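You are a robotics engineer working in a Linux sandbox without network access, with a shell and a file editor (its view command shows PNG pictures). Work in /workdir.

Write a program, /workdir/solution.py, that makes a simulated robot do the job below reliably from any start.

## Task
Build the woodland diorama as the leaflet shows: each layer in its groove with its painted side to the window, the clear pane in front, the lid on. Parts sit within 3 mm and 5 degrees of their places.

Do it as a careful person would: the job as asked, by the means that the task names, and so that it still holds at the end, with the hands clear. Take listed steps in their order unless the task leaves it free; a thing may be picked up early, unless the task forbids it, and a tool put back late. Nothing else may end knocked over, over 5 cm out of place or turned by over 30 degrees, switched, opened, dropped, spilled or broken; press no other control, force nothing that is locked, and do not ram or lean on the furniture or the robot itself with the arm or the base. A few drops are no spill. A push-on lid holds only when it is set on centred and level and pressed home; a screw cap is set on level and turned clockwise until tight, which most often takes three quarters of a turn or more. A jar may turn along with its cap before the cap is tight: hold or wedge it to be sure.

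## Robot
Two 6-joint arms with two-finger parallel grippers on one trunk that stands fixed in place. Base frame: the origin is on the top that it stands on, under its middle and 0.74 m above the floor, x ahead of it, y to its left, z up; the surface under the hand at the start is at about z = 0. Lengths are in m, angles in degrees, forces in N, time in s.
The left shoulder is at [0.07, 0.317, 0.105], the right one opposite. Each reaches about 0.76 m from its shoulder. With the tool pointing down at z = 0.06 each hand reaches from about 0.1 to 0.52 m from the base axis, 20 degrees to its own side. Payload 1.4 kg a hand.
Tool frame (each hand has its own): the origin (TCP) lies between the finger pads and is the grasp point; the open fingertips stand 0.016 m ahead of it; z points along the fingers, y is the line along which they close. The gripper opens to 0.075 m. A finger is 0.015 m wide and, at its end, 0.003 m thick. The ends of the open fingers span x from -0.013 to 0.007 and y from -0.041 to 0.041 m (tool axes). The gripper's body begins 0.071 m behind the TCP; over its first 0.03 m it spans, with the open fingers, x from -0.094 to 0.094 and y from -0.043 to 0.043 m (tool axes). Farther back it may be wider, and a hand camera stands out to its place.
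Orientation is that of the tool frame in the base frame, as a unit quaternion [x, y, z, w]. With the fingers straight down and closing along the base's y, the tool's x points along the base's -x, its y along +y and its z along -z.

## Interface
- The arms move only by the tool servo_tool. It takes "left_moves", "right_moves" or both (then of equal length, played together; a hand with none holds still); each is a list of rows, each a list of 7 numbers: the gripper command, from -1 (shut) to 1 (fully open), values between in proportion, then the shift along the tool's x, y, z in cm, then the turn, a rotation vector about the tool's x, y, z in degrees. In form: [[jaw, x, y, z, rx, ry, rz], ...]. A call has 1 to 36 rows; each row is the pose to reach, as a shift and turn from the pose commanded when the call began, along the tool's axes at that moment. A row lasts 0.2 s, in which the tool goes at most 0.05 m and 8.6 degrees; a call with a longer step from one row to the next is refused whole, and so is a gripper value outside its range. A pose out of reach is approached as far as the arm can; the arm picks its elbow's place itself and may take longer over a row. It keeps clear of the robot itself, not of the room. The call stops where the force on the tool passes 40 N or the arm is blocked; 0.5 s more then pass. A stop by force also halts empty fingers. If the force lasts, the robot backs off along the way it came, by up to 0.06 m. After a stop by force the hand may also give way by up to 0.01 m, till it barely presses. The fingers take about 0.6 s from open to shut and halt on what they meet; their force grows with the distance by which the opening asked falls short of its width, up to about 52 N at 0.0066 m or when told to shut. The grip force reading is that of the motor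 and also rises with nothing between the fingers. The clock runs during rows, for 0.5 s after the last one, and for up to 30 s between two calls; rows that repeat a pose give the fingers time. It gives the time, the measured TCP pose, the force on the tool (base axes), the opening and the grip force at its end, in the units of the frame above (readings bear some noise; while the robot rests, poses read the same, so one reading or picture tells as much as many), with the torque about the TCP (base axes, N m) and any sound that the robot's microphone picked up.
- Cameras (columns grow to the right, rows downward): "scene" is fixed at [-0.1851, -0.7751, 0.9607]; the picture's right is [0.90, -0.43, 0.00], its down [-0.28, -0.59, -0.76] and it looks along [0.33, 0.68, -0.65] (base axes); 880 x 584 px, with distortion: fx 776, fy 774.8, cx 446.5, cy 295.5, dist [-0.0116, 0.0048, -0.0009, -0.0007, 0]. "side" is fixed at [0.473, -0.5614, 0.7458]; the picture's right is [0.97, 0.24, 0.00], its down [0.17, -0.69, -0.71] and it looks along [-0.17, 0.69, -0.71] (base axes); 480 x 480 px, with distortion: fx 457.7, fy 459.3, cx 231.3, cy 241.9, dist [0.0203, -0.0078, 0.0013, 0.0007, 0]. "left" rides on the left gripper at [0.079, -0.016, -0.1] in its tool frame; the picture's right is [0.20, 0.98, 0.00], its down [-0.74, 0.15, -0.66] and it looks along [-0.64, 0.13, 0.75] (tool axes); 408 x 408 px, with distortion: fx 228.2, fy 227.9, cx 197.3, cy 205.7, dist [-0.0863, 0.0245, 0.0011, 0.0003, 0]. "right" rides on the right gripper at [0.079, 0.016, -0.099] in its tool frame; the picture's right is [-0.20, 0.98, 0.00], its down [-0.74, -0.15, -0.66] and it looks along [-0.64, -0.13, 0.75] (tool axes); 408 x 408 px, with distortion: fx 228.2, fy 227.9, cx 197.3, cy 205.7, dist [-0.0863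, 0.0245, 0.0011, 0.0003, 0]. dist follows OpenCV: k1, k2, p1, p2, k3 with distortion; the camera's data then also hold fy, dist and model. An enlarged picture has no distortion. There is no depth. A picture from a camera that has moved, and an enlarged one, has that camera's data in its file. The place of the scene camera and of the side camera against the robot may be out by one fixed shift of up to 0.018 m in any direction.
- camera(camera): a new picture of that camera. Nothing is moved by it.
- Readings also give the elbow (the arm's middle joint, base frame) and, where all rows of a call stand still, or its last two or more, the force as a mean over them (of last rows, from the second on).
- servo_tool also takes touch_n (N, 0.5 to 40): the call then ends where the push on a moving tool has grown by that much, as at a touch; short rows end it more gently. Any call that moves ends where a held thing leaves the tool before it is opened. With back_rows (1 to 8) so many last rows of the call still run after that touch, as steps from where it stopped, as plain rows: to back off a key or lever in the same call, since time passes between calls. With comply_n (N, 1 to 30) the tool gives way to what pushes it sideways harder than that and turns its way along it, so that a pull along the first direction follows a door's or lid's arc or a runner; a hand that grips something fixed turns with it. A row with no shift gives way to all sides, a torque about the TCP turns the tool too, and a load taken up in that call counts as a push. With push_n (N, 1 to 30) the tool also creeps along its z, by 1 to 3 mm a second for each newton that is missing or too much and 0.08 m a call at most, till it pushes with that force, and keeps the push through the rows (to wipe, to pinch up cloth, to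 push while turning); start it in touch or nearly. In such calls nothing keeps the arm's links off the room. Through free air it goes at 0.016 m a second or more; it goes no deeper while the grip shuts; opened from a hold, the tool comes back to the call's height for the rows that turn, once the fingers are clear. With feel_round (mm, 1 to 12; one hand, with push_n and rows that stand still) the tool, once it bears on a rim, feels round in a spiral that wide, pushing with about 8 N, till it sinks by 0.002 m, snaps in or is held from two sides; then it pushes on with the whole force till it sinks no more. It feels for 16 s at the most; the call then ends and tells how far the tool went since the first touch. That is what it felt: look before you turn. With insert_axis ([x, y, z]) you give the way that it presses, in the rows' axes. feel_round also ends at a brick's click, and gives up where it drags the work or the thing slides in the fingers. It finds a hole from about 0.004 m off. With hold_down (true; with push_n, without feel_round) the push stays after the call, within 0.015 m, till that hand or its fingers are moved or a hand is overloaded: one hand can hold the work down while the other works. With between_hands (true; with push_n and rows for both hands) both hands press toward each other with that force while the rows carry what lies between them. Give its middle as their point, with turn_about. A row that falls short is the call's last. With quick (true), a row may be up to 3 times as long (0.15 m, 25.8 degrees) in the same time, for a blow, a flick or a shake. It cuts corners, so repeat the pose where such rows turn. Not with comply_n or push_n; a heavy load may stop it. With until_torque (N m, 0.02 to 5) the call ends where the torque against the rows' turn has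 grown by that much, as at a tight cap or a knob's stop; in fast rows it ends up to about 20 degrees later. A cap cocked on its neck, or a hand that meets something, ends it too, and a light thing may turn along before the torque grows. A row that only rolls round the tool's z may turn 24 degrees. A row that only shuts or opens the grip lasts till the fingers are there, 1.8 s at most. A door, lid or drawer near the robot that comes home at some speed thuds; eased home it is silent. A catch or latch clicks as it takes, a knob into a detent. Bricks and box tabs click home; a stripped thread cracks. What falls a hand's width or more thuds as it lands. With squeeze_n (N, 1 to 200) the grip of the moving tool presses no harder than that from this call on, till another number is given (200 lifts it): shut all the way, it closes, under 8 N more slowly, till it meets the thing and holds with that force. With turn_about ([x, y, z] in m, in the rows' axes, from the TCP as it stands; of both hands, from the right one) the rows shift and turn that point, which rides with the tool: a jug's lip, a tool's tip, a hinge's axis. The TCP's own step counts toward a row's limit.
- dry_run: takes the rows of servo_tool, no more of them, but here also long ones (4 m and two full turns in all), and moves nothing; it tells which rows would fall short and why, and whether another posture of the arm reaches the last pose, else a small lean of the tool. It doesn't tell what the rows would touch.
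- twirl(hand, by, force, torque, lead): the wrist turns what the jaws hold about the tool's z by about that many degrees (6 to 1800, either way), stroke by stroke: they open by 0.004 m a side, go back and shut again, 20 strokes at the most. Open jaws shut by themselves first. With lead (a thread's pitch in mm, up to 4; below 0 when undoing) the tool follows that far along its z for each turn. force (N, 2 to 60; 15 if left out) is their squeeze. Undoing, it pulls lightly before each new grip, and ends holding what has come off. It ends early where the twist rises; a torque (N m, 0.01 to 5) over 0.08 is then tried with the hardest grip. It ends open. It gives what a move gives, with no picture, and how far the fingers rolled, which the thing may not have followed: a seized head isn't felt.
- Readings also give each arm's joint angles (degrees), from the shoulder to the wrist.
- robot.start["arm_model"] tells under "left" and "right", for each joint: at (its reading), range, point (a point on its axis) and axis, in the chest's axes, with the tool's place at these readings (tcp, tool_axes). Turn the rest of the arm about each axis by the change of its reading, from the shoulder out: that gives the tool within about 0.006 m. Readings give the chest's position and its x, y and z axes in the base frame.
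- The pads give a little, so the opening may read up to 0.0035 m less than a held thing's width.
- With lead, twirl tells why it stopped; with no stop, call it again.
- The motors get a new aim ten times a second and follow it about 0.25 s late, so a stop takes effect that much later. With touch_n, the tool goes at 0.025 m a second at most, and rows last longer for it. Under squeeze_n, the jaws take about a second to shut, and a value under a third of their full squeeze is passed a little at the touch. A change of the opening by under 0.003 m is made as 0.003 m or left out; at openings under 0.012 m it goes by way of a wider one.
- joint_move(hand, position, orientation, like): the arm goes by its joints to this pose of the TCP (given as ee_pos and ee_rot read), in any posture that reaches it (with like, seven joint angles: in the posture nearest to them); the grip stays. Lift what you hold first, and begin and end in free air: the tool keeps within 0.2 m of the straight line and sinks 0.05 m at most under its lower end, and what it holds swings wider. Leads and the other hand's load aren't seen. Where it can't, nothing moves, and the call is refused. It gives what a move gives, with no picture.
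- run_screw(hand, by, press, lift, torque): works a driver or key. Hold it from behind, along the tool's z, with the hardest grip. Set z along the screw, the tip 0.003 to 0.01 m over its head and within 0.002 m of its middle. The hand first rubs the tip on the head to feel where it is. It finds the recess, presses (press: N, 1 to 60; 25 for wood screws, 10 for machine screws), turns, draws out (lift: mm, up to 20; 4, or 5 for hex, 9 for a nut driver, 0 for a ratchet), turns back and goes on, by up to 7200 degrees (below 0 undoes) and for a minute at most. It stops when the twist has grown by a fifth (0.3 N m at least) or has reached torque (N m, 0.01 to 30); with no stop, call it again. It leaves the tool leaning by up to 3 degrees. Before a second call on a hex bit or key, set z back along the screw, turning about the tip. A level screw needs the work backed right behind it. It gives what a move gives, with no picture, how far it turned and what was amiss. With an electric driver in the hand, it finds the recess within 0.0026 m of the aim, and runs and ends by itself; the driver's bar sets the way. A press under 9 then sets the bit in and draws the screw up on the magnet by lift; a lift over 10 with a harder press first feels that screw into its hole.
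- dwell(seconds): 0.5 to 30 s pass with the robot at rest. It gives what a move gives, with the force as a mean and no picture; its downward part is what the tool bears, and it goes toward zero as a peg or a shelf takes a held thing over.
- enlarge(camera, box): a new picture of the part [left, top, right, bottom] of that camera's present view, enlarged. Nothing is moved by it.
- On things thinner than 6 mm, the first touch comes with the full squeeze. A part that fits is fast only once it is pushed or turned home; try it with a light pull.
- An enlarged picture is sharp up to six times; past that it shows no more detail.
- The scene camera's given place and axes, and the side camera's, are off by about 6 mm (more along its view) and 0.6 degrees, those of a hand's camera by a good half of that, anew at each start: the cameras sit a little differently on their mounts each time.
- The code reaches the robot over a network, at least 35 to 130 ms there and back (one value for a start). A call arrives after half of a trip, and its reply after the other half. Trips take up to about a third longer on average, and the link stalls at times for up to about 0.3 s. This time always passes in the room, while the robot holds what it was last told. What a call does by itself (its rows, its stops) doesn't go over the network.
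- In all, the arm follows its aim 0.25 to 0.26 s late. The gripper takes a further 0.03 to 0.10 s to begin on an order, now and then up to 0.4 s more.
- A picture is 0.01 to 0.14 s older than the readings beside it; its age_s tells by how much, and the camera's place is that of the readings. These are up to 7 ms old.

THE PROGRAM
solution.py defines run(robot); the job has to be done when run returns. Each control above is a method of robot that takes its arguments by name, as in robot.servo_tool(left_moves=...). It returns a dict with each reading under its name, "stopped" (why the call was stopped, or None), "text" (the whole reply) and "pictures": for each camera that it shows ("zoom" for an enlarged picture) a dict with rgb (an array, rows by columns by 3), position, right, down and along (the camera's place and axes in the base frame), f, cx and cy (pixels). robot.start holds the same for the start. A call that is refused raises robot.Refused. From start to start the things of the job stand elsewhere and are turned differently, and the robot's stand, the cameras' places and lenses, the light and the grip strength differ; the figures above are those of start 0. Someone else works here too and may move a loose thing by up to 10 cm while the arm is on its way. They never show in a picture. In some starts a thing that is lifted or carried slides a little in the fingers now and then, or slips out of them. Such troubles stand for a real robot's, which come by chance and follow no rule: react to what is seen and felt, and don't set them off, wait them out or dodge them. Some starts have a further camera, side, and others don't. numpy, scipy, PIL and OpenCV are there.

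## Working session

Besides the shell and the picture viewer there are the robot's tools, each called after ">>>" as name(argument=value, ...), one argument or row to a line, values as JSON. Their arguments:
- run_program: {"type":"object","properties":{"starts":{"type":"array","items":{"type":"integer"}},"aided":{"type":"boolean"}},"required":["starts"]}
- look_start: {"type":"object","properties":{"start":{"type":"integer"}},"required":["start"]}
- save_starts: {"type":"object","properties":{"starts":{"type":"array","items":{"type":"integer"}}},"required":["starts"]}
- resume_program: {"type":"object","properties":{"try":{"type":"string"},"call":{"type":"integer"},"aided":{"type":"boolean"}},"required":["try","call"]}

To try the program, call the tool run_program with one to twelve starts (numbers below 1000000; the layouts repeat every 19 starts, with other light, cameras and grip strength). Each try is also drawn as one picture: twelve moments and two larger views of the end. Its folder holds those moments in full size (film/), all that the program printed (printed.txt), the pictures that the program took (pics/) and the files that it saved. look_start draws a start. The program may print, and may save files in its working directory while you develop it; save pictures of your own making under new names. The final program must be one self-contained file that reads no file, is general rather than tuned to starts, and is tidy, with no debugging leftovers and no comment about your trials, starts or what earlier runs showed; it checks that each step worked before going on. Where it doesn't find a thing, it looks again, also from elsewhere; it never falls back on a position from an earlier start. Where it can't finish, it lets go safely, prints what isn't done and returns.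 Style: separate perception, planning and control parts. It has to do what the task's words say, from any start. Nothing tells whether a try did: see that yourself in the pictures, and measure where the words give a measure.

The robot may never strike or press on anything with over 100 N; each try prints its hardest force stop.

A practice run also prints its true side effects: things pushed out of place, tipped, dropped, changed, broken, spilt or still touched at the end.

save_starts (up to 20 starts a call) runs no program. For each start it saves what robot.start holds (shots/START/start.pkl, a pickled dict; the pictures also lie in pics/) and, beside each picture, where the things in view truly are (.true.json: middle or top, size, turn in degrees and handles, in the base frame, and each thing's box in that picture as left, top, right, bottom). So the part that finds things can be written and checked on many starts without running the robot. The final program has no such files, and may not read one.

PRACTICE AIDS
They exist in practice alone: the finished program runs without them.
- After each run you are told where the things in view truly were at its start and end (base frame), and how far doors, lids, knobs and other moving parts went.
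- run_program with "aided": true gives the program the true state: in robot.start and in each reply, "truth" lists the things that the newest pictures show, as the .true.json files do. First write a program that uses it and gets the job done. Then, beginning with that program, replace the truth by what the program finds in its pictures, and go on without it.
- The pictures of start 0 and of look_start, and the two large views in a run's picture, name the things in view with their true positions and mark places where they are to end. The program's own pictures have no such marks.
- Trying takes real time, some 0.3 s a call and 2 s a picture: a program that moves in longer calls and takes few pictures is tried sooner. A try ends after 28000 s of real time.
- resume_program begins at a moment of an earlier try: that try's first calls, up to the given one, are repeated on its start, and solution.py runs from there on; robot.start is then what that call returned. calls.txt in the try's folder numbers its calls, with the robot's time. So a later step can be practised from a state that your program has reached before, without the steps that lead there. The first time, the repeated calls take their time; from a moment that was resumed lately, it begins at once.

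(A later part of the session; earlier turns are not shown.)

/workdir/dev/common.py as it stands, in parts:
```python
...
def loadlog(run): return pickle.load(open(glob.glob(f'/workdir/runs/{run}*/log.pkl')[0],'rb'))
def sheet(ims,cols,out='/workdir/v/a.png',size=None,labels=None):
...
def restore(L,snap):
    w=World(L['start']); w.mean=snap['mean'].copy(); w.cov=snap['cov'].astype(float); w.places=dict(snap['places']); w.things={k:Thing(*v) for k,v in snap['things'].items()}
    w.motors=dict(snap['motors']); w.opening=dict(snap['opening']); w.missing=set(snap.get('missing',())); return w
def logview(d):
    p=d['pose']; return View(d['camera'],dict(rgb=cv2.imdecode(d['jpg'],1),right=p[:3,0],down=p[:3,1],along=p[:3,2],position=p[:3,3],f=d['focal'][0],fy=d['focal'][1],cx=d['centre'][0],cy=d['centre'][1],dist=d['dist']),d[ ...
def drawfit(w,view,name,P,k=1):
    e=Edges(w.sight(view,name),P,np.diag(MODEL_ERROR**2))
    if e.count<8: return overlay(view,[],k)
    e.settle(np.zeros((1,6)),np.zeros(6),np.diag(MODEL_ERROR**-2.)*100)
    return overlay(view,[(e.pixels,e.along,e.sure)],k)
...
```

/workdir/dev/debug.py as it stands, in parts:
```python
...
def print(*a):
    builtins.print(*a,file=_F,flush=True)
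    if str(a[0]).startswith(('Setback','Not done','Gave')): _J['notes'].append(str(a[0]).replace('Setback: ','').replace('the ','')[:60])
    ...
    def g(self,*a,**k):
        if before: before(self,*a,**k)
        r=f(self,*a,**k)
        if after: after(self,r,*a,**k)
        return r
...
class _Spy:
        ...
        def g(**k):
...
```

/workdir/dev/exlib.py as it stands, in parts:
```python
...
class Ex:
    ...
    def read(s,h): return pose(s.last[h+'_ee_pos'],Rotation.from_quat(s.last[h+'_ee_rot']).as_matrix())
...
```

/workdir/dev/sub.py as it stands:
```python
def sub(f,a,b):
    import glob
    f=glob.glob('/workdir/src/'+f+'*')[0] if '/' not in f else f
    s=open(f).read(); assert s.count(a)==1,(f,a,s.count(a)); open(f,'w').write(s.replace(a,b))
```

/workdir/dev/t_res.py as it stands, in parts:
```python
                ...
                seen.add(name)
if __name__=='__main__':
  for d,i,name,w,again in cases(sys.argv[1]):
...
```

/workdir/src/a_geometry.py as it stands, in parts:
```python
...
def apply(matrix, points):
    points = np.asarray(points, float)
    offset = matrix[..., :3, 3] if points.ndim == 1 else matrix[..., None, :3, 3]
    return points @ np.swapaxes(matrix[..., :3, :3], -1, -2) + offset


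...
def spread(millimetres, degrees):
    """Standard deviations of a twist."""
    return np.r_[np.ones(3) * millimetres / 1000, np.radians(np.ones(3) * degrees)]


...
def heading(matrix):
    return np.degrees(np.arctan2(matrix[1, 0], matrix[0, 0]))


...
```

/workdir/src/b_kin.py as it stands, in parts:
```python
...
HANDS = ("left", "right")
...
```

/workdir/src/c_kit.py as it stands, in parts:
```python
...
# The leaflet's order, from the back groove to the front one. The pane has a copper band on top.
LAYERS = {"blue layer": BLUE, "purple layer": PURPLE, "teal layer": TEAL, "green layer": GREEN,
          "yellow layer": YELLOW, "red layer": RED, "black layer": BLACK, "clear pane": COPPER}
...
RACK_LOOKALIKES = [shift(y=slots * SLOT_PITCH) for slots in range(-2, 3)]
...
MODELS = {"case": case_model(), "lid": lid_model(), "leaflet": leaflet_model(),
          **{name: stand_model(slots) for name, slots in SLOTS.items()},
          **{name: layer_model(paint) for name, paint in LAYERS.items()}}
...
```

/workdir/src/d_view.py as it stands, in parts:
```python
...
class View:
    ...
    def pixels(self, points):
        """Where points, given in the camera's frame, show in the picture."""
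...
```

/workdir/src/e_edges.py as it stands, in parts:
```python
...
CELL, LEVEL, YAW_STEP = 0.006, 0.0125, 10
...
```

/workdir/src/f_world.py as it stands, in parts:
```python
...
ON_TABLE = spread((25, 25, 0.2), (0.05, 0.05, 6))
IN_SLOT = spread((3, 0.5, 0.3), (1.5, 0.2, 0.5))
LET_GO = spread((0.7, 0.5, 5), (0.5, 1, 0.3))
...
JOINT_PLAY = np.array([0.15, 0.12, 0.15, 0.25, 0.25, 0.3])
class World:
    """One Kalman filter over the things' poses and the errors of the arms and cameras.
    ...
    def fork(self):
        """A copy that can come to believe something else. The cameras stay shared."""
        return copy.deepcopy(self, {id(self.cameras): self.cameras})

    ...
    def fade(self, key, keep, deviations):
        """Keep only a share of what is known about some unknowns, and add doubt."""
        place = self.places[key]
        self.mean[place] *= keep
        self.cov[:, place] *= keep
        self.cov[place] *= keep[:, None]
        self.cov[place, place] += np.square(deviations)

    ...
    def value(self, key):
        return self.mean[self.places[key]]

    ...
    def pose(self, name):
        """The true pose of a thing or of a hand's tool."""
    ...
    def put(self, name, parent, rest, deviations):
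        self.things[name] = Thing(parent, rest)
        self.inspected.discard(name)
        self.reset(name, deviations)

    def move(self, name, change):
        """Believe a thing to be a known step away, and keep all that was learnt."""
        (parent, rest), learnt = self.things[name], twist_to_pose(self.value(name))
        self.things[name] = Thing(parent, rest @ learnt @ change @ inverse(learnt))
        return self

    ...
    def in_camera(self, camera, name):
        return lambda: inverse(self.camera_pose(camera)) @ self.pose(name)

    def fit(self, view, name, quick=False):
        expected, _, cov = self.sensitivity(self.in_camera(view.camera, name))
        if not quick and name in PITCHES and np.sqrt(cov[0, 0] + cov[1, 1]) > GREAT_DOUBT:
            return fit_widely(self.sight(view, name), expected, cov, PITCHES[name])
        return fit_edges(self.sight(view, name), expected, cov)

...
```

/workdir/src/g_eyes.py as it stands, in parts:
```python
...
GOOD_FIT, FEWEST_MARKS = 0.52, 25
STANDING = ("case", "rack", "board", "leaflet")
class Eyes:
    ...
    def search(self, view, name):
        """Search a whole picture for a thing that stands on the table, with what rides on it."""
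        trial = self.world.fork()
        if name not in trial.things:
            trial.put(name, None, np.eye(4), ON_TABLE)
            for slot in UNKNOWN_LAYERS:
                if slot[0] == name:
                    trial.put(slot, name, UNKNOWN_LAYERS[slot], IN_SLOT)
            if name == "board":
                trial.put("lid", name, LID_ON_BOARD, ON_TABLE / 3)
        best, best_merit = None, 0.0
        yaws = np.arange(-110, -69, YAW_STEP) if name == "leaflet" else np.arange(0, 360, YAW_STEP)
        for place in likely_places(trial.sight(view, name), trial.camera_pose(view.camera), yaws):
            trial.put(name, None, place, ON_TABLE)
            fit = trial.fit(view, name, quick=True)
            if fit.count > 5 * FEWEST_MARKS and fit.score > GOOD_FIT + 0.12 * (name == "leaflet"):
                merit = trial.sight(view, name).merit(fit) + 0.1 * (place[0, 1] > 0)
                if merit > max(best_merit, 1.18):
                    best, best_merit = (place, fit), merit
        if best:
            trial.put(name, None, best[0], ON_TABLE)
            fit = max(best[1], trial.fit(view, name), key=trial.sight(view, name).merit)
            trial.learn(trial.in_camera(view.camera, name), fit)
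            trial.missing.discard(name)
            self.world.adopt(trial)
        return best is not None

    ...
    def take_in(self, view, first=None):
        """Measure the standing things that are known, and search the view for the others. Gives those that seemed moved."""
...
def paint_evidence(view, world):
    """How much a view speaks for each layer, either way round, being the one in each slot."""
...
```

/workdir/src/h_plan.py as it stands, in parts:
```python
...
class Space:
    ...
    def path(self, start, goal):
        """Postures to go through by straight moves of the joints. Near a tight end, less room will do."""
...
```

```bash
cd /workdir && cat > dev/t_name.py <<'E'
# t_name.py RUN.. : margins of the rack's lookalikes by paint and by edges
from common import *
import time
def glimpses_of(L):
    log=L['log']; n=next(i for i,e in enumerate(log) if 'blue layer' in e['world']['things'])
    groups=[]
    for i in range(n):
        h=hash(log[i]['view']['jpg'].tobytes())
        if groups and groups[-1][0]==h: groups[-1][2]=i
        else: groups.append([h,i,i])
    out=[]
    lasthand=max(g[2] for g in groups if log[g[1]]['view']['camera'] in HANDS)
    for c in HANDS: out+=[g for g in groups if log[g[1]]['view']['camera']==c][-2:]
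    out+=[g for g in groups if g[1]>lasthand and log[g[1]]['fit'][2]>GOOD_FIT]
    gl=[]
    for h,a,b in out:
        e=log[b+1] if b+1<n else log[b]
        w=restore(L,e['world']); w.motors=dict(log[b]['world']['motors']); gl.append((logview(log[b]['view']),w))
    return gl
if __name__=='__main__':
  for run in sys.argv[1:]:
    try: L=loadlog(run); gl=glimpses_of(L)
    except Exception as e: print(run,'skip',repr(e)[:40]); continue
    t=time.time(); P=[];F=[];E=[]
    for change in RACK_LOOKALIKES:
        ws=[(v,w.fork().move('rack',change)) for v,w in gl]
        ev=sum(paint_evidence(v,w) for v,w in ws)+(0.1,0)
        o=linear_sum_assignment(ev.max(2),maximize=True); P.append(ev[o].max(1).sum())
        o=linear_sum_assignment(ev[...,0],maximize=True); F.append(ev[o][:,0].sum())
        fits=[w.fit(v,'rack',quick=True) for v,w in ws]
        E.append(sum(f.score*f.count/(f.count+100) for f in fits))
    print(run,len(gl),'paint',np.round(np.array(P)-P[2],1),'front',np.round(np.array(F)-F[2],1),'edge',np.round(np.array(E)-E[2],2),'%.0fs'%(time.time()-t),flush=True)
E
cd dev; export OMP_NUM_THREADS=1 OPENBLAS_NUM_THREADS=1; timeout 500 python t_name.py 041_start270 028_start219 041_start245 041_start246 041_start247 041_start248 041_start249 041_start250 041_start252 041_start253 041_start254
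```

```text
041_start270 4 paint [-1.3 -0.5  0.   0.7  1.5] front [-1.3 -0.5  0.   0.2 -0.5] edge [-0.6  -0.14  0.   -0.18 -0.35] 7s
028_start219 8 paint [-0.9 -0.8  0.  -1.1 -1. ] front [-0.9 -0.8  0.  -1.3 -1.8] edge [-0.49 -0.21  0.   -0.19 -0.41] 12s
041_start245 8 paint [-2.4 -1.2  0.  -1.1 -1.8] front [-3.2 -1.6  0.  -2.3 -3.8] edge [-0.51 -0.29  0.   -0.39 -0.62] 11s
041_start246 8 paint [-2.7 -1.2  0.  -0.2 -0.6] front [-2.7 -1.2  0.  -0.8 -2.3] edge [-0.92 -0.59  0.   -0.47 -0.9 ] 11s
041_start247 8 paint [-3.3 -1.7  0.  -1.4 -1.9] front [-3.3 -1.7  0.  -2.7 -4. ] edge [-0.78 -0.5   0.   -0.54 -0.74] 11s
041_start248 8 paint [-3.1 -1.4  0.  -0.7 -1.8] front [-3.1 -1.4  0.  -1.9 -3.2] edge [-0.98 -0.59  0.   -0.51 -0.65] 12s
041_start249 8 paint [-3.  -1.2  0.  -1.8 -2. ] front [-4.  -2.2  0.  -2.5 -3. ] edge [-1.07 -0.54  0.   -0.54 -0.62] 10s
041_start250 8 paint [-4.3 -2.   0.  -1.6 -3.8] front [-4.3 -2.   0.  -2.1 -4.6] edge [-0.72 -0.45  0.   -0.38 -0.53] 12s
041_start252 7 paint [-1.8 -0.8  0.  -1.1 -1.8] front [-1.8 -0.8  0.  -1.8 -2.9] edge [-0.33 -0.23  0.   -0.27 -0.39] 8s
041_start253 8 paint [-3.2 -1.7  0.  -1.6 -2.9] front [-3.5 -2.   0.  -2.4 -3.8] edge [-0.64 -0.43  0.   -0.53 -0.89] 11s
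041_start254 8 paint [-1.1 -0.6  0.  -2.5 -3.7] front [-2.  -1.2  0.  -3.3 -4.8] edge [-0.4  -0.35  0.   -0.76 -1.05] 10s
```

```bash
cd /workdir/dev; export OMP_NUM_THREADS=1 OPENBLAS_NUM_THREADS=1; cat > /tmp/a.py <<'E'
import sys; sys.path.insert(0,'/workdir/dev')
from t_name import *
L=loadlog('041_start270'); gl=glimpses_of(L)
np.set_printoptions(precision=2)
print(list(LAYERS))
for v,w in gl[:2]: print(v.camera,w.pose('rack')[:2,3],heading(w.pose('rack'))); print(paint_evidence(v,w)[:6,:,0])
sheet([drawfit(w,v,'rack',w.in_camera(v.camera,'rack')()) for v,w in gl[:3]],3,size=400)
E
python /tmp/a.py; grep -n "def likeness" -B22 -A12 ../src/d_view.py | head -70
```

```text
['blue layer', 'purple layer', 'teal layer', 'green layer', 'yellow layer', 'red layer', 'black layer', 'clear pane']
left [0.28 0.11] -103.8556438528597
[[ 0.    0.    0.    0.    0.    0.    0.    0.  ]
 [ 0.    0.    0.    0.    0.    0.    0.    0.  ]
 [-0.18 -0.17 -0.16 -0.16  0.3  -0.17 -0.18 -0.18]
 [ 0.41 -0.25 -0.23 -0.24 -0.24 -0.24 -0.21 -0.26]
 [-0.25 -0.25 -0.25 -0.24 -0.24  0.35 -0.22 -0.27]
 [-0.25 -0.24 -0.22  0.3  -0.21 -0.21 -0.23 -0.27]]
left [0.28 0.11] -104.04298247777226
[[ 0.25  0.44  0.26  0.29  0.3   0.28  0.26  0.26]
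 [ 0.04 -0.01  0.01 -0.01  0.02  0.01  0.05  0.18]
 [-0.27 -0.27 -0.26 -0.24  0.41 -0.25 -0.26 -0.2 ]
 [ 0.36 -0.25 -0.23 -0.24 -0.24 -0.25 -0.18 -0.26]
 [-0.25 -0.25 -0.25 -0.23 -0.22  0.23 -0.16 -0.24]
 [-0.25 -0.24 -0.22  0.28 -0.19 -0.2  -0.23 -0.26]]
50-COLOURS = {DARK_WOOD: ((38, 26, 17), (120, 82, 54), (140, 108, 85)),
51-           PALE_WOOD: ((80, 66, 45), (200, 165, 108), (235, 210, 170)),
52-           PLYWOOD: ((62, 50, 34), (150, 120, 78), (225, 200, 150)),
53-           FLOOR: ((125, 122, 114), (240, 236, 224), (245, 245, 243)),
54-           BOARD: ((68, 73, 72), (150, 163, 162), (170, 177, 175)),
55-           PAPER: ((145, 141, 132), (230, 223, 206), (240, 238, 230)),
56-           BLUE: ((22, 35, 64), (55, 90, 175), (100, 120, 175)),
57-           PURPLE: ((62, 43, 72), (140, 100, 175), (165, 135, 190)),
58-           TEAL: ((16, 66, 58), (40, 150, 135), (100, 165, 155)),
59-           GREEN: ((22, 56, 18), (55, 135, 48), (100, 155, 92)),
60-           YELLOW: ((88, 70, 14), (220, 178, 32), (225, 195, 90)),
61-           RED: ((78, 20, 15), (190, 42, 32), (195, 92, 80)),
62-           BLACK: ((12, 12, 11), (36, 35, 33), (70, 68, 66)),
63-           COPPER: ((90, 58, 32), (195, 125, 65), (215, 160, 112), (175, 158, 148))}
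64-
65-
66-def tone(rgb):
67-    """Redness, blueness and lightness."""
68-    logs = np.log(np.asarray(rgb, np.float32) + 10)
69-    return np.stack([logs[..., 0] - logs[..., 1], logs[..., 2] - logs[..., 1], logs.max(-1)], -1)
70-
71-
72:def likeness(tones, material, most_lights=3):
73-    """How well tones suit a material, from 0 to 1."""
74-    if material == ANY_PAINT:
75-        return np.max([likeness(tones, paint) for paint in LAYERS.values() if paint not in (BLACK, COPPER)], 0)
76-    shaded, *lights = tone(COLOURS[material])
77-    hue_slack = 0.055 + 0.1 * np.linalg.norm(shaded[:2])
78-    slack = np.array([hue_slack, hue_slack * 1.2, 0.3], np.float32)
79-    offset, miss = (tones - shaded) / slack, np.inf
80-    for span in (lights[:most_lights] - shaded) / slack:
81-        share = np.clip(offset @ span / (span @ span), 0, 1)
82-        miss = np.minimum(miss, np.square(offset - share[..., None] * span).sum(-1))
83-    return 1 / (1 + (miss / 2.5) ** 2)
```

View /workdir/v/a.png

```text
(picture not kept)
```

```bash
cd /workdir/dev; export OMP_NUM_THREADS=1 OPENBLAS_NUM_THREADS=1; cat > /tmp/a.py <<'E'
import sys; sys.path.insert(0,'/workdir/dev')
from common import *
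L=loadlog('041_start270'); ims=[]
for i in 16,17,44,55:
    e=L['log'][i]; w=restore(L,e['world']); v=logview(e['view'])
    im=drawfit(w,v,e['name'],e['fit'][0],3); c=(v.pixels(apply(e['fit'][0],MODELS[e['name']].points)).mean(0)*3).astype(int)
    ims.append(im[max(c[1]-220,0):c[1]+220,max(c[0]-240,0):c[0]+240])
sheet(ims,4,size=380)
E
python /tmp/a.py; grep -n -i "leaflet" ../src/*.py | cut -c1-190
```

```text
../src/c_kit.py:13:# The leaflet's order, from the back groove to the front one. The pane has a copper band on top.
../src/c_kit.py:177:def leaflet_model():
../src/c_kit.py:185:MODELS = {"case": case_model(), "lid": lid_model(), "leaflet": leaflet_model(),
../src/g_eyes.py:8:STANDING = ("case", "rack", "board", "leaflet")
../src/g_eyes.py:82:        yaws = np.arange(-110, -69, YAW_STEP) if name == "leaflet" else np.arange(0, 360, YAW_STEP)
../src/g_eyes.py:86:            if fit.count > 5 * FEWEST_MARKS and fit.score > GOOD_FIT + 0.12 * (name == "leaflet"):
../src/g_eyes.py:118:        moved = [name for name in known if self.measure(view, name, 2 * FEWEST_MARKS) is False and name != "leaflet"]
../src/j_scout.py:61:            if "leaflet" not in world.things:
```

View /workdir/v/a.png

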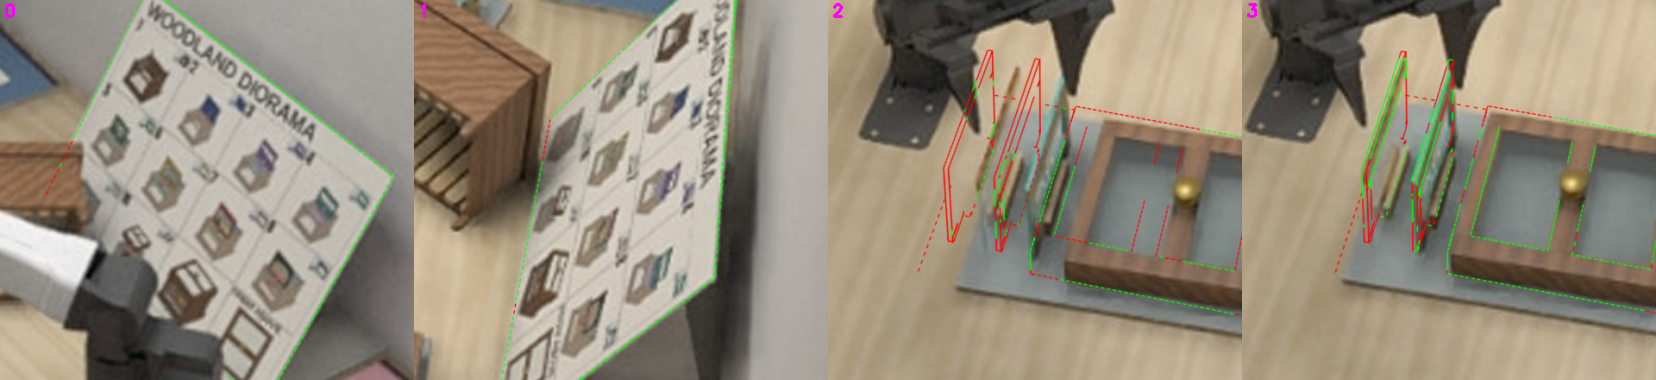

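```bash
cd /workdir; sed -n 175,186p src/c_kit.py; for d in runs/041_* runs/034_* runs/029_* runs/027_*; do s=${d##*start}; echo "$((s%19)) $s $(grep leaflet $d/debug.txt | grep 'fit#' | awk '$4>0.6' | sed 's/.*fit#[0-9]* //; s/leaflet//; s/ n[0-9]* c[^ ]* / /' | awk '!s[$1]++' | tr -s ' ' | tr '\n' ' ' | cut -c1-170)"; done | sort -n
```

```text
def leaflet_model():
    """A sloping sheet on an easel; the wall stands right behind it."""
    sheet = shift(y=-0.0965) @ turn("x", -27)
    middle, half = block(both(0.215), (0, 0.2), (0, 0.3))
    blocks = [(sheet @ middle, half), block(both(0.215), (0.03, 0.1), (0, 0.265))]
    return Model([Solid(apply(sheet, corners(both(0.21), (0, 0.001), (0, 0.297))), PAPER)], blocks)


MODELS = {"case": case_model(), "lid": lid_model(), "leaflet": leaflet_model(),
          **{name: stand_model(slots) for name, slots in SLOTS.items()},
0 209 scene 0.69 [ 4.7 -16.3 3. 0. 0.5 21.1] side 0.66 [-0.7 -0.4 -0.7 -0.1 0.2 -0.1] left 0.77 [ 6.6 -4.6 0.9 0. -0.1 -0.4] right 0.81 [-0.1 -0.5 -1.4 -0.2 0. 0. ] 
0 228 scene 0.66 [25.9 -0.5 2.4 0.1 0.3 10.6] right 0.79 [ 4.1 0.3 -7.1 -0.6 -0.2 -0.4] 
0 247 scene 0.66 [21.9 4.7 2.1 0. 0.3 9.9] left 0.79 [ 2.8 -2.4 0.1 0.1 0.1 -0.3] right 0.70 [ 2.1 2.3 3. 0.3 0.2 -0.2] 
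1 210 scene 0.67 [19.1 6.3 1.6 -0.1 0.2 11.6] left 0.75 [-0.9 -0.3 -3.2 -0.4 0. 0.1] right 0.78 [-3.2 -2. 0.2 0. 0. 0.4] 
1 229 scene 0.67 [12.6 2.5 2.5 0. 0.2 1. ] side 0.66 [ 7.1 -5.6 -2.4 -0.4 -1.2 -0.4] left 0.82 [ 0.4 -0.8 -2. -0.3 0.1 -0.1] right 0.72 [ 0.1 -0.9 -3.1 -0.4 0.1 0. ] 
1 248 scene 0.67 [22.4 33.7 3.4 -0.1 0.4 1.4] right 0.70 [-2.1 -1.4 -2.8 -0.3 0.2 0. ] 
2 211 scene 0.63 [-0.4 29.8 -0.5 -0.2 0. -7.3] side 0.68 [-68.8 -29.4 1.1 -0.3 0.3 15.9] left 0.80 [ 0.5 -1.4 -0.7 -0.4 -0.4 0.1] right 0.76 [-0.9 -0.4 0.1 0. 0. 0.1] 
2 230 scene 0.70 [ 38.1 -40.1 -0.3 -0.2 0.6 -3.8] side 0.67 [ 0.9 0.3 -0.8 -0.1 0.1 0. ] right 0.69 [ 2.6 2.3 1.7 0.1 0.2 -0.3] 
2 249 scene 0.62 [-18.7 28.3 -0.7 -0.1 -0.1 3.3] side 0.62 [-61.9 -20.1 1.1 -0.2 0. 14.7] left 0.79 [ 2.7 -3.8 -2.2 -0.5 -0.1 0.7] right 0.83 [ 0.5 -0.3 -1.7 -0.1 -0.1 -0.1] 
3 212 scene 0.62 [18. 4.6 -2. -0.2 0.4 7.6] side 0.69 [78.3 1.1 0.2 -0.3 0.4 -2.3] right 0.79 [ 5.7 -2.3 -10.1 -1. -0.4 -0.3] 
3 231 scene 0.65 [ 5.5 11.5 0.6 -0.1 0.5 7.9] side 0.67 [-1.1 0.5 0.3 0.1 0.2 0. ] left 0.64 [ 3.5 -2. -0.4 0. 0. -0.4] right 0.68 [-1.1 -1.3 -5.2 -0.6 0.4 -0.1] 
3 250 scene 0.65 [12. 12.3 1.6 -0.2 0.4 7.6] left 0.80 [ 2.7 -3.5 -6.2 -0.6 0.4 -0.4] 
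4 194 scene 0.66 [-10.9 -14.5 1. -0.3 -0.4 0.3] left 0.78 [ 1.6 -1.1 2.5 -0.1 -0.6 -0.1] right 0.73 [-2.2 -1.1 0. 0. 0. 0.3] 
4 232 side 0.68 [-17.3 19.5 0.9 -0.4 0.4 0.2] left 0.62 [ 4.3 -5.1 -5.1 -0.6 -0.1 -0.4] right 0.65 [-0.1 -7.8 -8.1 -1.3 0. 0. ] scene 0.73 [ 0. -0.3 -0.5 0.1 0. 0. ] 
4 251 scene 0.68 [4.6 6.1 4.9 0.2 0.2 9.9] left 0.78 [ 7.6 -4.9 6.7 0.1 -0.8 -0.7] right 0.77 [-5. -2. -2.4 -0.7 0.6 -0.5] 
4 270 scene 0.75 [-67.6 -19. -16.8 -0.9 0.1 10.6] side 0.78 [ 31.7 -24.1 12.8 -3.1 0.1 -1.4] left 0.65 [ 2.7 -11.1 -27. -1.8 0.7 -0.8] right 0.63 [ -9.6 -68. -24.1 -4.9 1.3 -0.
5 214 scene 0.70 [-26.6 -22.4 0.6 -0.2 0.5 12.3] side 0.70 [ 0.7 -1.1 -0.3 -0.1 0.2 0.1] right 0.77 [ 3. -0.6 -2.3 -0.3 0.1 -0.3] 
5 233 scene 0.71 [-20.2 -57.5 1.4 -0.2 0.4 22. ] side 0.73 [-1.3 -2.3 -0.9 -0.2 0.3 0.2] left 0.75 [ 0.6 -2. -4.6 -0.2 0.5 -0.2] 
5 252 scene 0.63 [-75.8 -26.1 0. -0.3 0.1 22.4] side 0.73 [ 24.1 -23.7 2.3 -0.1 0. -17.5] left 0.80 [ 4.8 -6.1 -4.5 -0.7 -0.2 -0.4] right 0.79 [-0.7 -0.4 -0.2 0. -0.1 0.1] 
6 215 scene 0.70 [62.8 5.1 2.1 -0.3 0.3 10.6] side 0.69 [ 1.5 -1.2 2.2 -0.1 0.2 0. ] right 0.76 [ 0.1 -0.4 -0.3 -0.1 0.1 0. ] 
6 234 scene 0.67 [38.9 9.7 1.1 0. 0.2 10.6] side 0.70 [ 0.1 0. 1.9 0. 0.3 -0.1] left 0.79 [ 5.8 -5.2 -4.1 -0.4 0.1 -0.4] right 0.76 [ 1.7 -1.7 -0.8 -0.1 0.2 -0.1] 
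6 253 scene 0.67 [24. -2.5 1.4 0. 0.3 10.5] side 0.68 [ 1.5 -2. 4.6 0.1 0.1 0. ] left 0.78 [ 3.2 -2.1 -1.2 -0.1 0.1 0.1] right 0.74 [ 2.7 -1.1 0. 0. 0.1 -0.1] 
7 216 scene 0.65 [-42.2 -21.8 0.7 -0.4 0.1 19.9] side 0.74 [ 6.1 -0.7 -1. 0.1 -0.2 -0.1] left 0.73 [ 3.4 -2.2 4.4 0.2 -0.4 -0.4] right 0.71 [ 0.2 -3.5 -0.7 0. 0. 0. ] 
7 235 scene 0.69 [ 34.3 -70. -2.1 -0.2 0.2 -20.2] side 0.74 [ 5. -3.2 1.6 -0.4 -0.1 -0.2] left 0.65 [-1.7 -0.9 0.5 -0.1 0. 0.4] right 0.69 [-0.5 -0.9 -0.9 -0.3 0.1 0.1] 
7 254 scene 0.73 [-81. -16. 1.9 -0.1 0.2 20.2] side 0.63 [-1.6 -2. 0.9 0.1 0.1 -0.1] left 0.72 [ 2.5 -2.3 -1.6 -0.3 -0.1 0.1] right 0.68 [ 0.6 -1.1 -5. -0.4 -0.3 -0.1] 
8 236 scene 0.70 [ 74.5 -10.8 -0.3 -0.2 0.3 9.7] side 0.69 [-1.2 -1. -0.9 -0.2 0.2 0. ] left 0.82 [ 0.7 -1.3 -2.9 -0.2 0.2 -0.1] right 0.63 [ 0.3 0. -1. -0.2 0. 0. ] 
9 218 side 0.72 [ 7.3 3.2 3.8 -0.1 0.2 -0.3] right 0.76 [-3.2 -3.6 -2.5 -0.3 -0.1 0.2] 
9 237 scene 0.70 [-12.1 0.2 1.1 -0.2 -0.2 -0.2] side 0.65 [-2. 0.3 2.2 0.3 -0.1 0. ] left 0.77 [ -0.8 -2.1 -10.7 -1. 0.7 0. ] right 0.79 [-3.9 -3.5 0. 0. -0.1 0.5] 
10 219 scene 0.62 [ 28.6 -27.3 0.1 -0.1 0.2 -11.6] side 0.72 [-0.5 -0.6 1. -0.1 0.3 0.1] right 0.79 [ 1.6 -1.1 -4.6 -0.5 0. -0.3] 
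10 238 scene 0.66 [ 2.8 3.5 0.7 -0.1 0.2 9. ] side 0.69 [ 0.7 -0.9 3.6 0. 0.2 0.1] left 0.65 [-2.9 1.3 -0.2 0.1 0.6 0.1] right 0.77 [ 0.6 -1.2 -2.2 -0.4 0.2 -0.2] 
11 239 scene 0.69 [-7.5 8.5 -1.1 -0.1 -0.1 3.8] side 0.63 [-3.6 -0.1 2.5 0.5 0.2 -0.1] left 0.63 [ 2.5 -2.4 -5. -0.6 -0.3 -0.3] 
12 240 scene 0.67 [45.7 -5.4 1.3 0.1 0.3 10.1] side 0.63 [ 0.2 -1.8 1.4 -0.2 0. 0.3] left 0.73 [-2.2 -2.6 -8.3 -0.9 0.7 -0.1] right 0.75 [ 1.6 -0.7 -3.8 -0.5 0.1 -0.2] 
13 241 scene 0.69 [ 3. 5.4 3.6 0. 0.1 10.5] side 0.72 [ 1.7 -0.9 2. 0. 0.2 0.1] left 0.76 [ 5.4 -4.1 2. 0.1 -0.2 -0.5] right 0.79 [ 0.9 -0.6 -1.5 -0.3 0.1 -0.1] 
14 242 scene 0.67 [12. 3.6 1.4 0. 0.3 7.5] side 0.69 [ 0.6 -0.9 4.7 0.2 0.1 0.3] left 0.62 [-1.6 -1.4 -4.4 -0.6 0.4 0. ] right 0.81 [ 0.7 -1.7 -6. -0.5 -0.3 -0.1] 
15 224 left 0.72 [ -1.4 -12.3 1.5 0.2 0. 10.6] right 0.75 [-1.3 -0.1 1.1 0.1 0. 0.1] 
15 243 scene 0.66 [29.5 14. 2.1 0. 0.2 10.7] left 0.75 [ 4. -3.3 3.2 0.1 -0.4 -0.4] right 0.77 [ 0.2 -1.3 -3.3 -0.4 0.1 0. ] 
16 244 scene 0.69 [ 2.1 1.6 2.3 0.1 0.2 11.5] side 0.61 [ 1.3 0. 2.6 0. -0.3 -0.1] right 0.78 [ 3.2 0.2 -4. -0.4 -0.1 -0.4] 
17 245 scene 0.66 [-1. 15.9 -1.3 -0.2 -0.3 1.7] side 0.62 [-2. 0.2 3.6 0.5 -0.1 0. ] left 0.61 [ 0.5 -1.4 -5.2 -0.7 0. -0.1] right 0.65 [-1.3 0.3 7.3 0.5 0.8 0.1] 
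18 208 scene 0.75 [ 69.7 -11.6 2.9 -0.2 -0.3 -20.9] side 0.72 [ 1.1 0.7 -0.5 -0.2 0.1 -0.1] left 0.75 [ 0.3 0.7 1.9 0.2 -0.1 0. ] right 0.76 [ 0.3 0.2 0.2 -0.1 0.1 -0.1] 
18 246 side 0.73 [ -5.2 -21.2 5. 0. 0.2 -0.4] left 0.81 [ 0.1 -2. -4.2 -0.6 0.1 0. ] right 0.78 [-2.6 -2.7 -2. -0.2 -0.1 0.3] 
```

```bash
cd /workdir; cat > /tmp/e.py <<'E'
exec(open('/workdir/dev/sub.py').read())
sub('f_','''IN_SLOT = spread(''','''ON_EASEL = spread((25, 25, 12), (3, 1, 6))
IN_SLOT = spread(''')
sub('g_','''        best, best_merit = None, 0.0
        yaws = np.arange(-110, -69, YAW_STEP) if name == "leaflet" else np.arange(0, 360, YAW_STEP)
''','''        best, best_merit = None, 0.0
        yaws = np.arange(-110, -69, YAW_STEP) if name == "leaflet" else np.arange(0, 360, YAW_STEP)
''')
sub('g_','''            trial.put(name, None, best[0], ON_TABLE)
            fit = max(best[1]''','''            trial.put(name, None, best[0], ON_EASEL if name == "leaflet" else ON_TABLE)
            fit = max(best[1]''')
E
python /tmp/e.py
cat > dev/t_replay.py <<'E'
# t_replay.py RUN N : take_in on the logged views up to fit N
from common import *
L=loadlog(sys.argv[1]); log=L['log'][:int(sys.argv[2])]
class R: start=L['start']
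w=World(L['start']); eyes=Eyes(R,w); last=None
for i,e in enumerate(log):
    h=hash(e['view']['jpg'].tobytes())
    if h==last: continue
    last=h
    for hand in HANDS:
        m=e['world']['motors'][hand]; keep=np.exp(-np.abs(m-w.motors[hand])/20); w.fade((hand,'play'),keep,JOINT_PLAY*np.sqrt(1-keep**2)); w.motors[hand]=m
    w.opening=dict(e['world']['opening'])
    moved=eyes.take_in(logview(e['view']))
    print(i,e['view']['camera'],moved,' '.join(f"{n}{np.round(w.pose(n)[:3,3]*1000).astype(int)}{heading(w.pose(n)):.0f}" for n in STANDING if n in w.things),np.round(np.degrees(w.value('leaflet')[3:5]),1) if 'leaflet' in w.things else '',flush=True)
E
cd dev; export OMP_NUM_THREADS=1 OPENBLAS_NUM_THREADS=1; timeout 550 python t_replay.py 041_start270 160
```

```text
0 scene [] leaflet[ 627 -229   -5]-89 [-0.7  0.3]
17 side [] board[ 328 -440    0]-87 leaflet[ 625 -232   10]-90 [-2.6  0.2]
30 scene [] board[ 323 -440    0]-87 leaflet[ 621 -234    9]-90 [-2.8  0.1]
44 side [] board[ 323 -440    0]-87 leaflet[ 620 -233   10]-90 [-2.9  0.1]
59 left [] rack[291 105   0]-105 board[ 314 -430    0]-87 leaflet[ 611 -222    9]-90 [-3.   0.2]
70 right ['rack'] rack[290 108   0]-105 board[ 314 -430    0]-87 leaflet[ 612 -219    6]-90 [-3.1  0.3]
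81 left [] rack[290 108   0]-105 board[ 314 -430    0]-87 leaflet[ 612 -219    6]-90 [-3.1  0.3]
88 right [] rack[293 107   0]-105 board[ 316 -430    0]-87 leaflet[ 614 -219    6]-90 [-3.1  0.4]
100 left [] rack[289 109   0]-104 board[ 316 -429    0]-87 leaflet[ 612 -216    5]-89 [-3.   0.3]
107 right [] rack[289 109   0]-104 board[ 316 -429    0]-87 leaflet[ 612 -216    5]-89 [-3.   0.3]
114 right [] rack[289 109   0]-104 board[ 316 -429    0]-87 leaflet[ 612 -216    5]-89 [-3.   0.3]
125 left [] rack[288 111   0]-104 board[ 317 -429    0]-87 leaflet[ 612 -214    4]-89 [-3.   0.2]
132 scene [] rack[288 111   0]-104 board[ 317 -429    0]-87 leaflet[ 611 -214    3]-89 [-3.4  0.3]
148 side [] rack[288 111   0]-104 board[ 317 -429    0]-87 leaflet[ 612 -215    3]-89 [-3.3  0.2]
```

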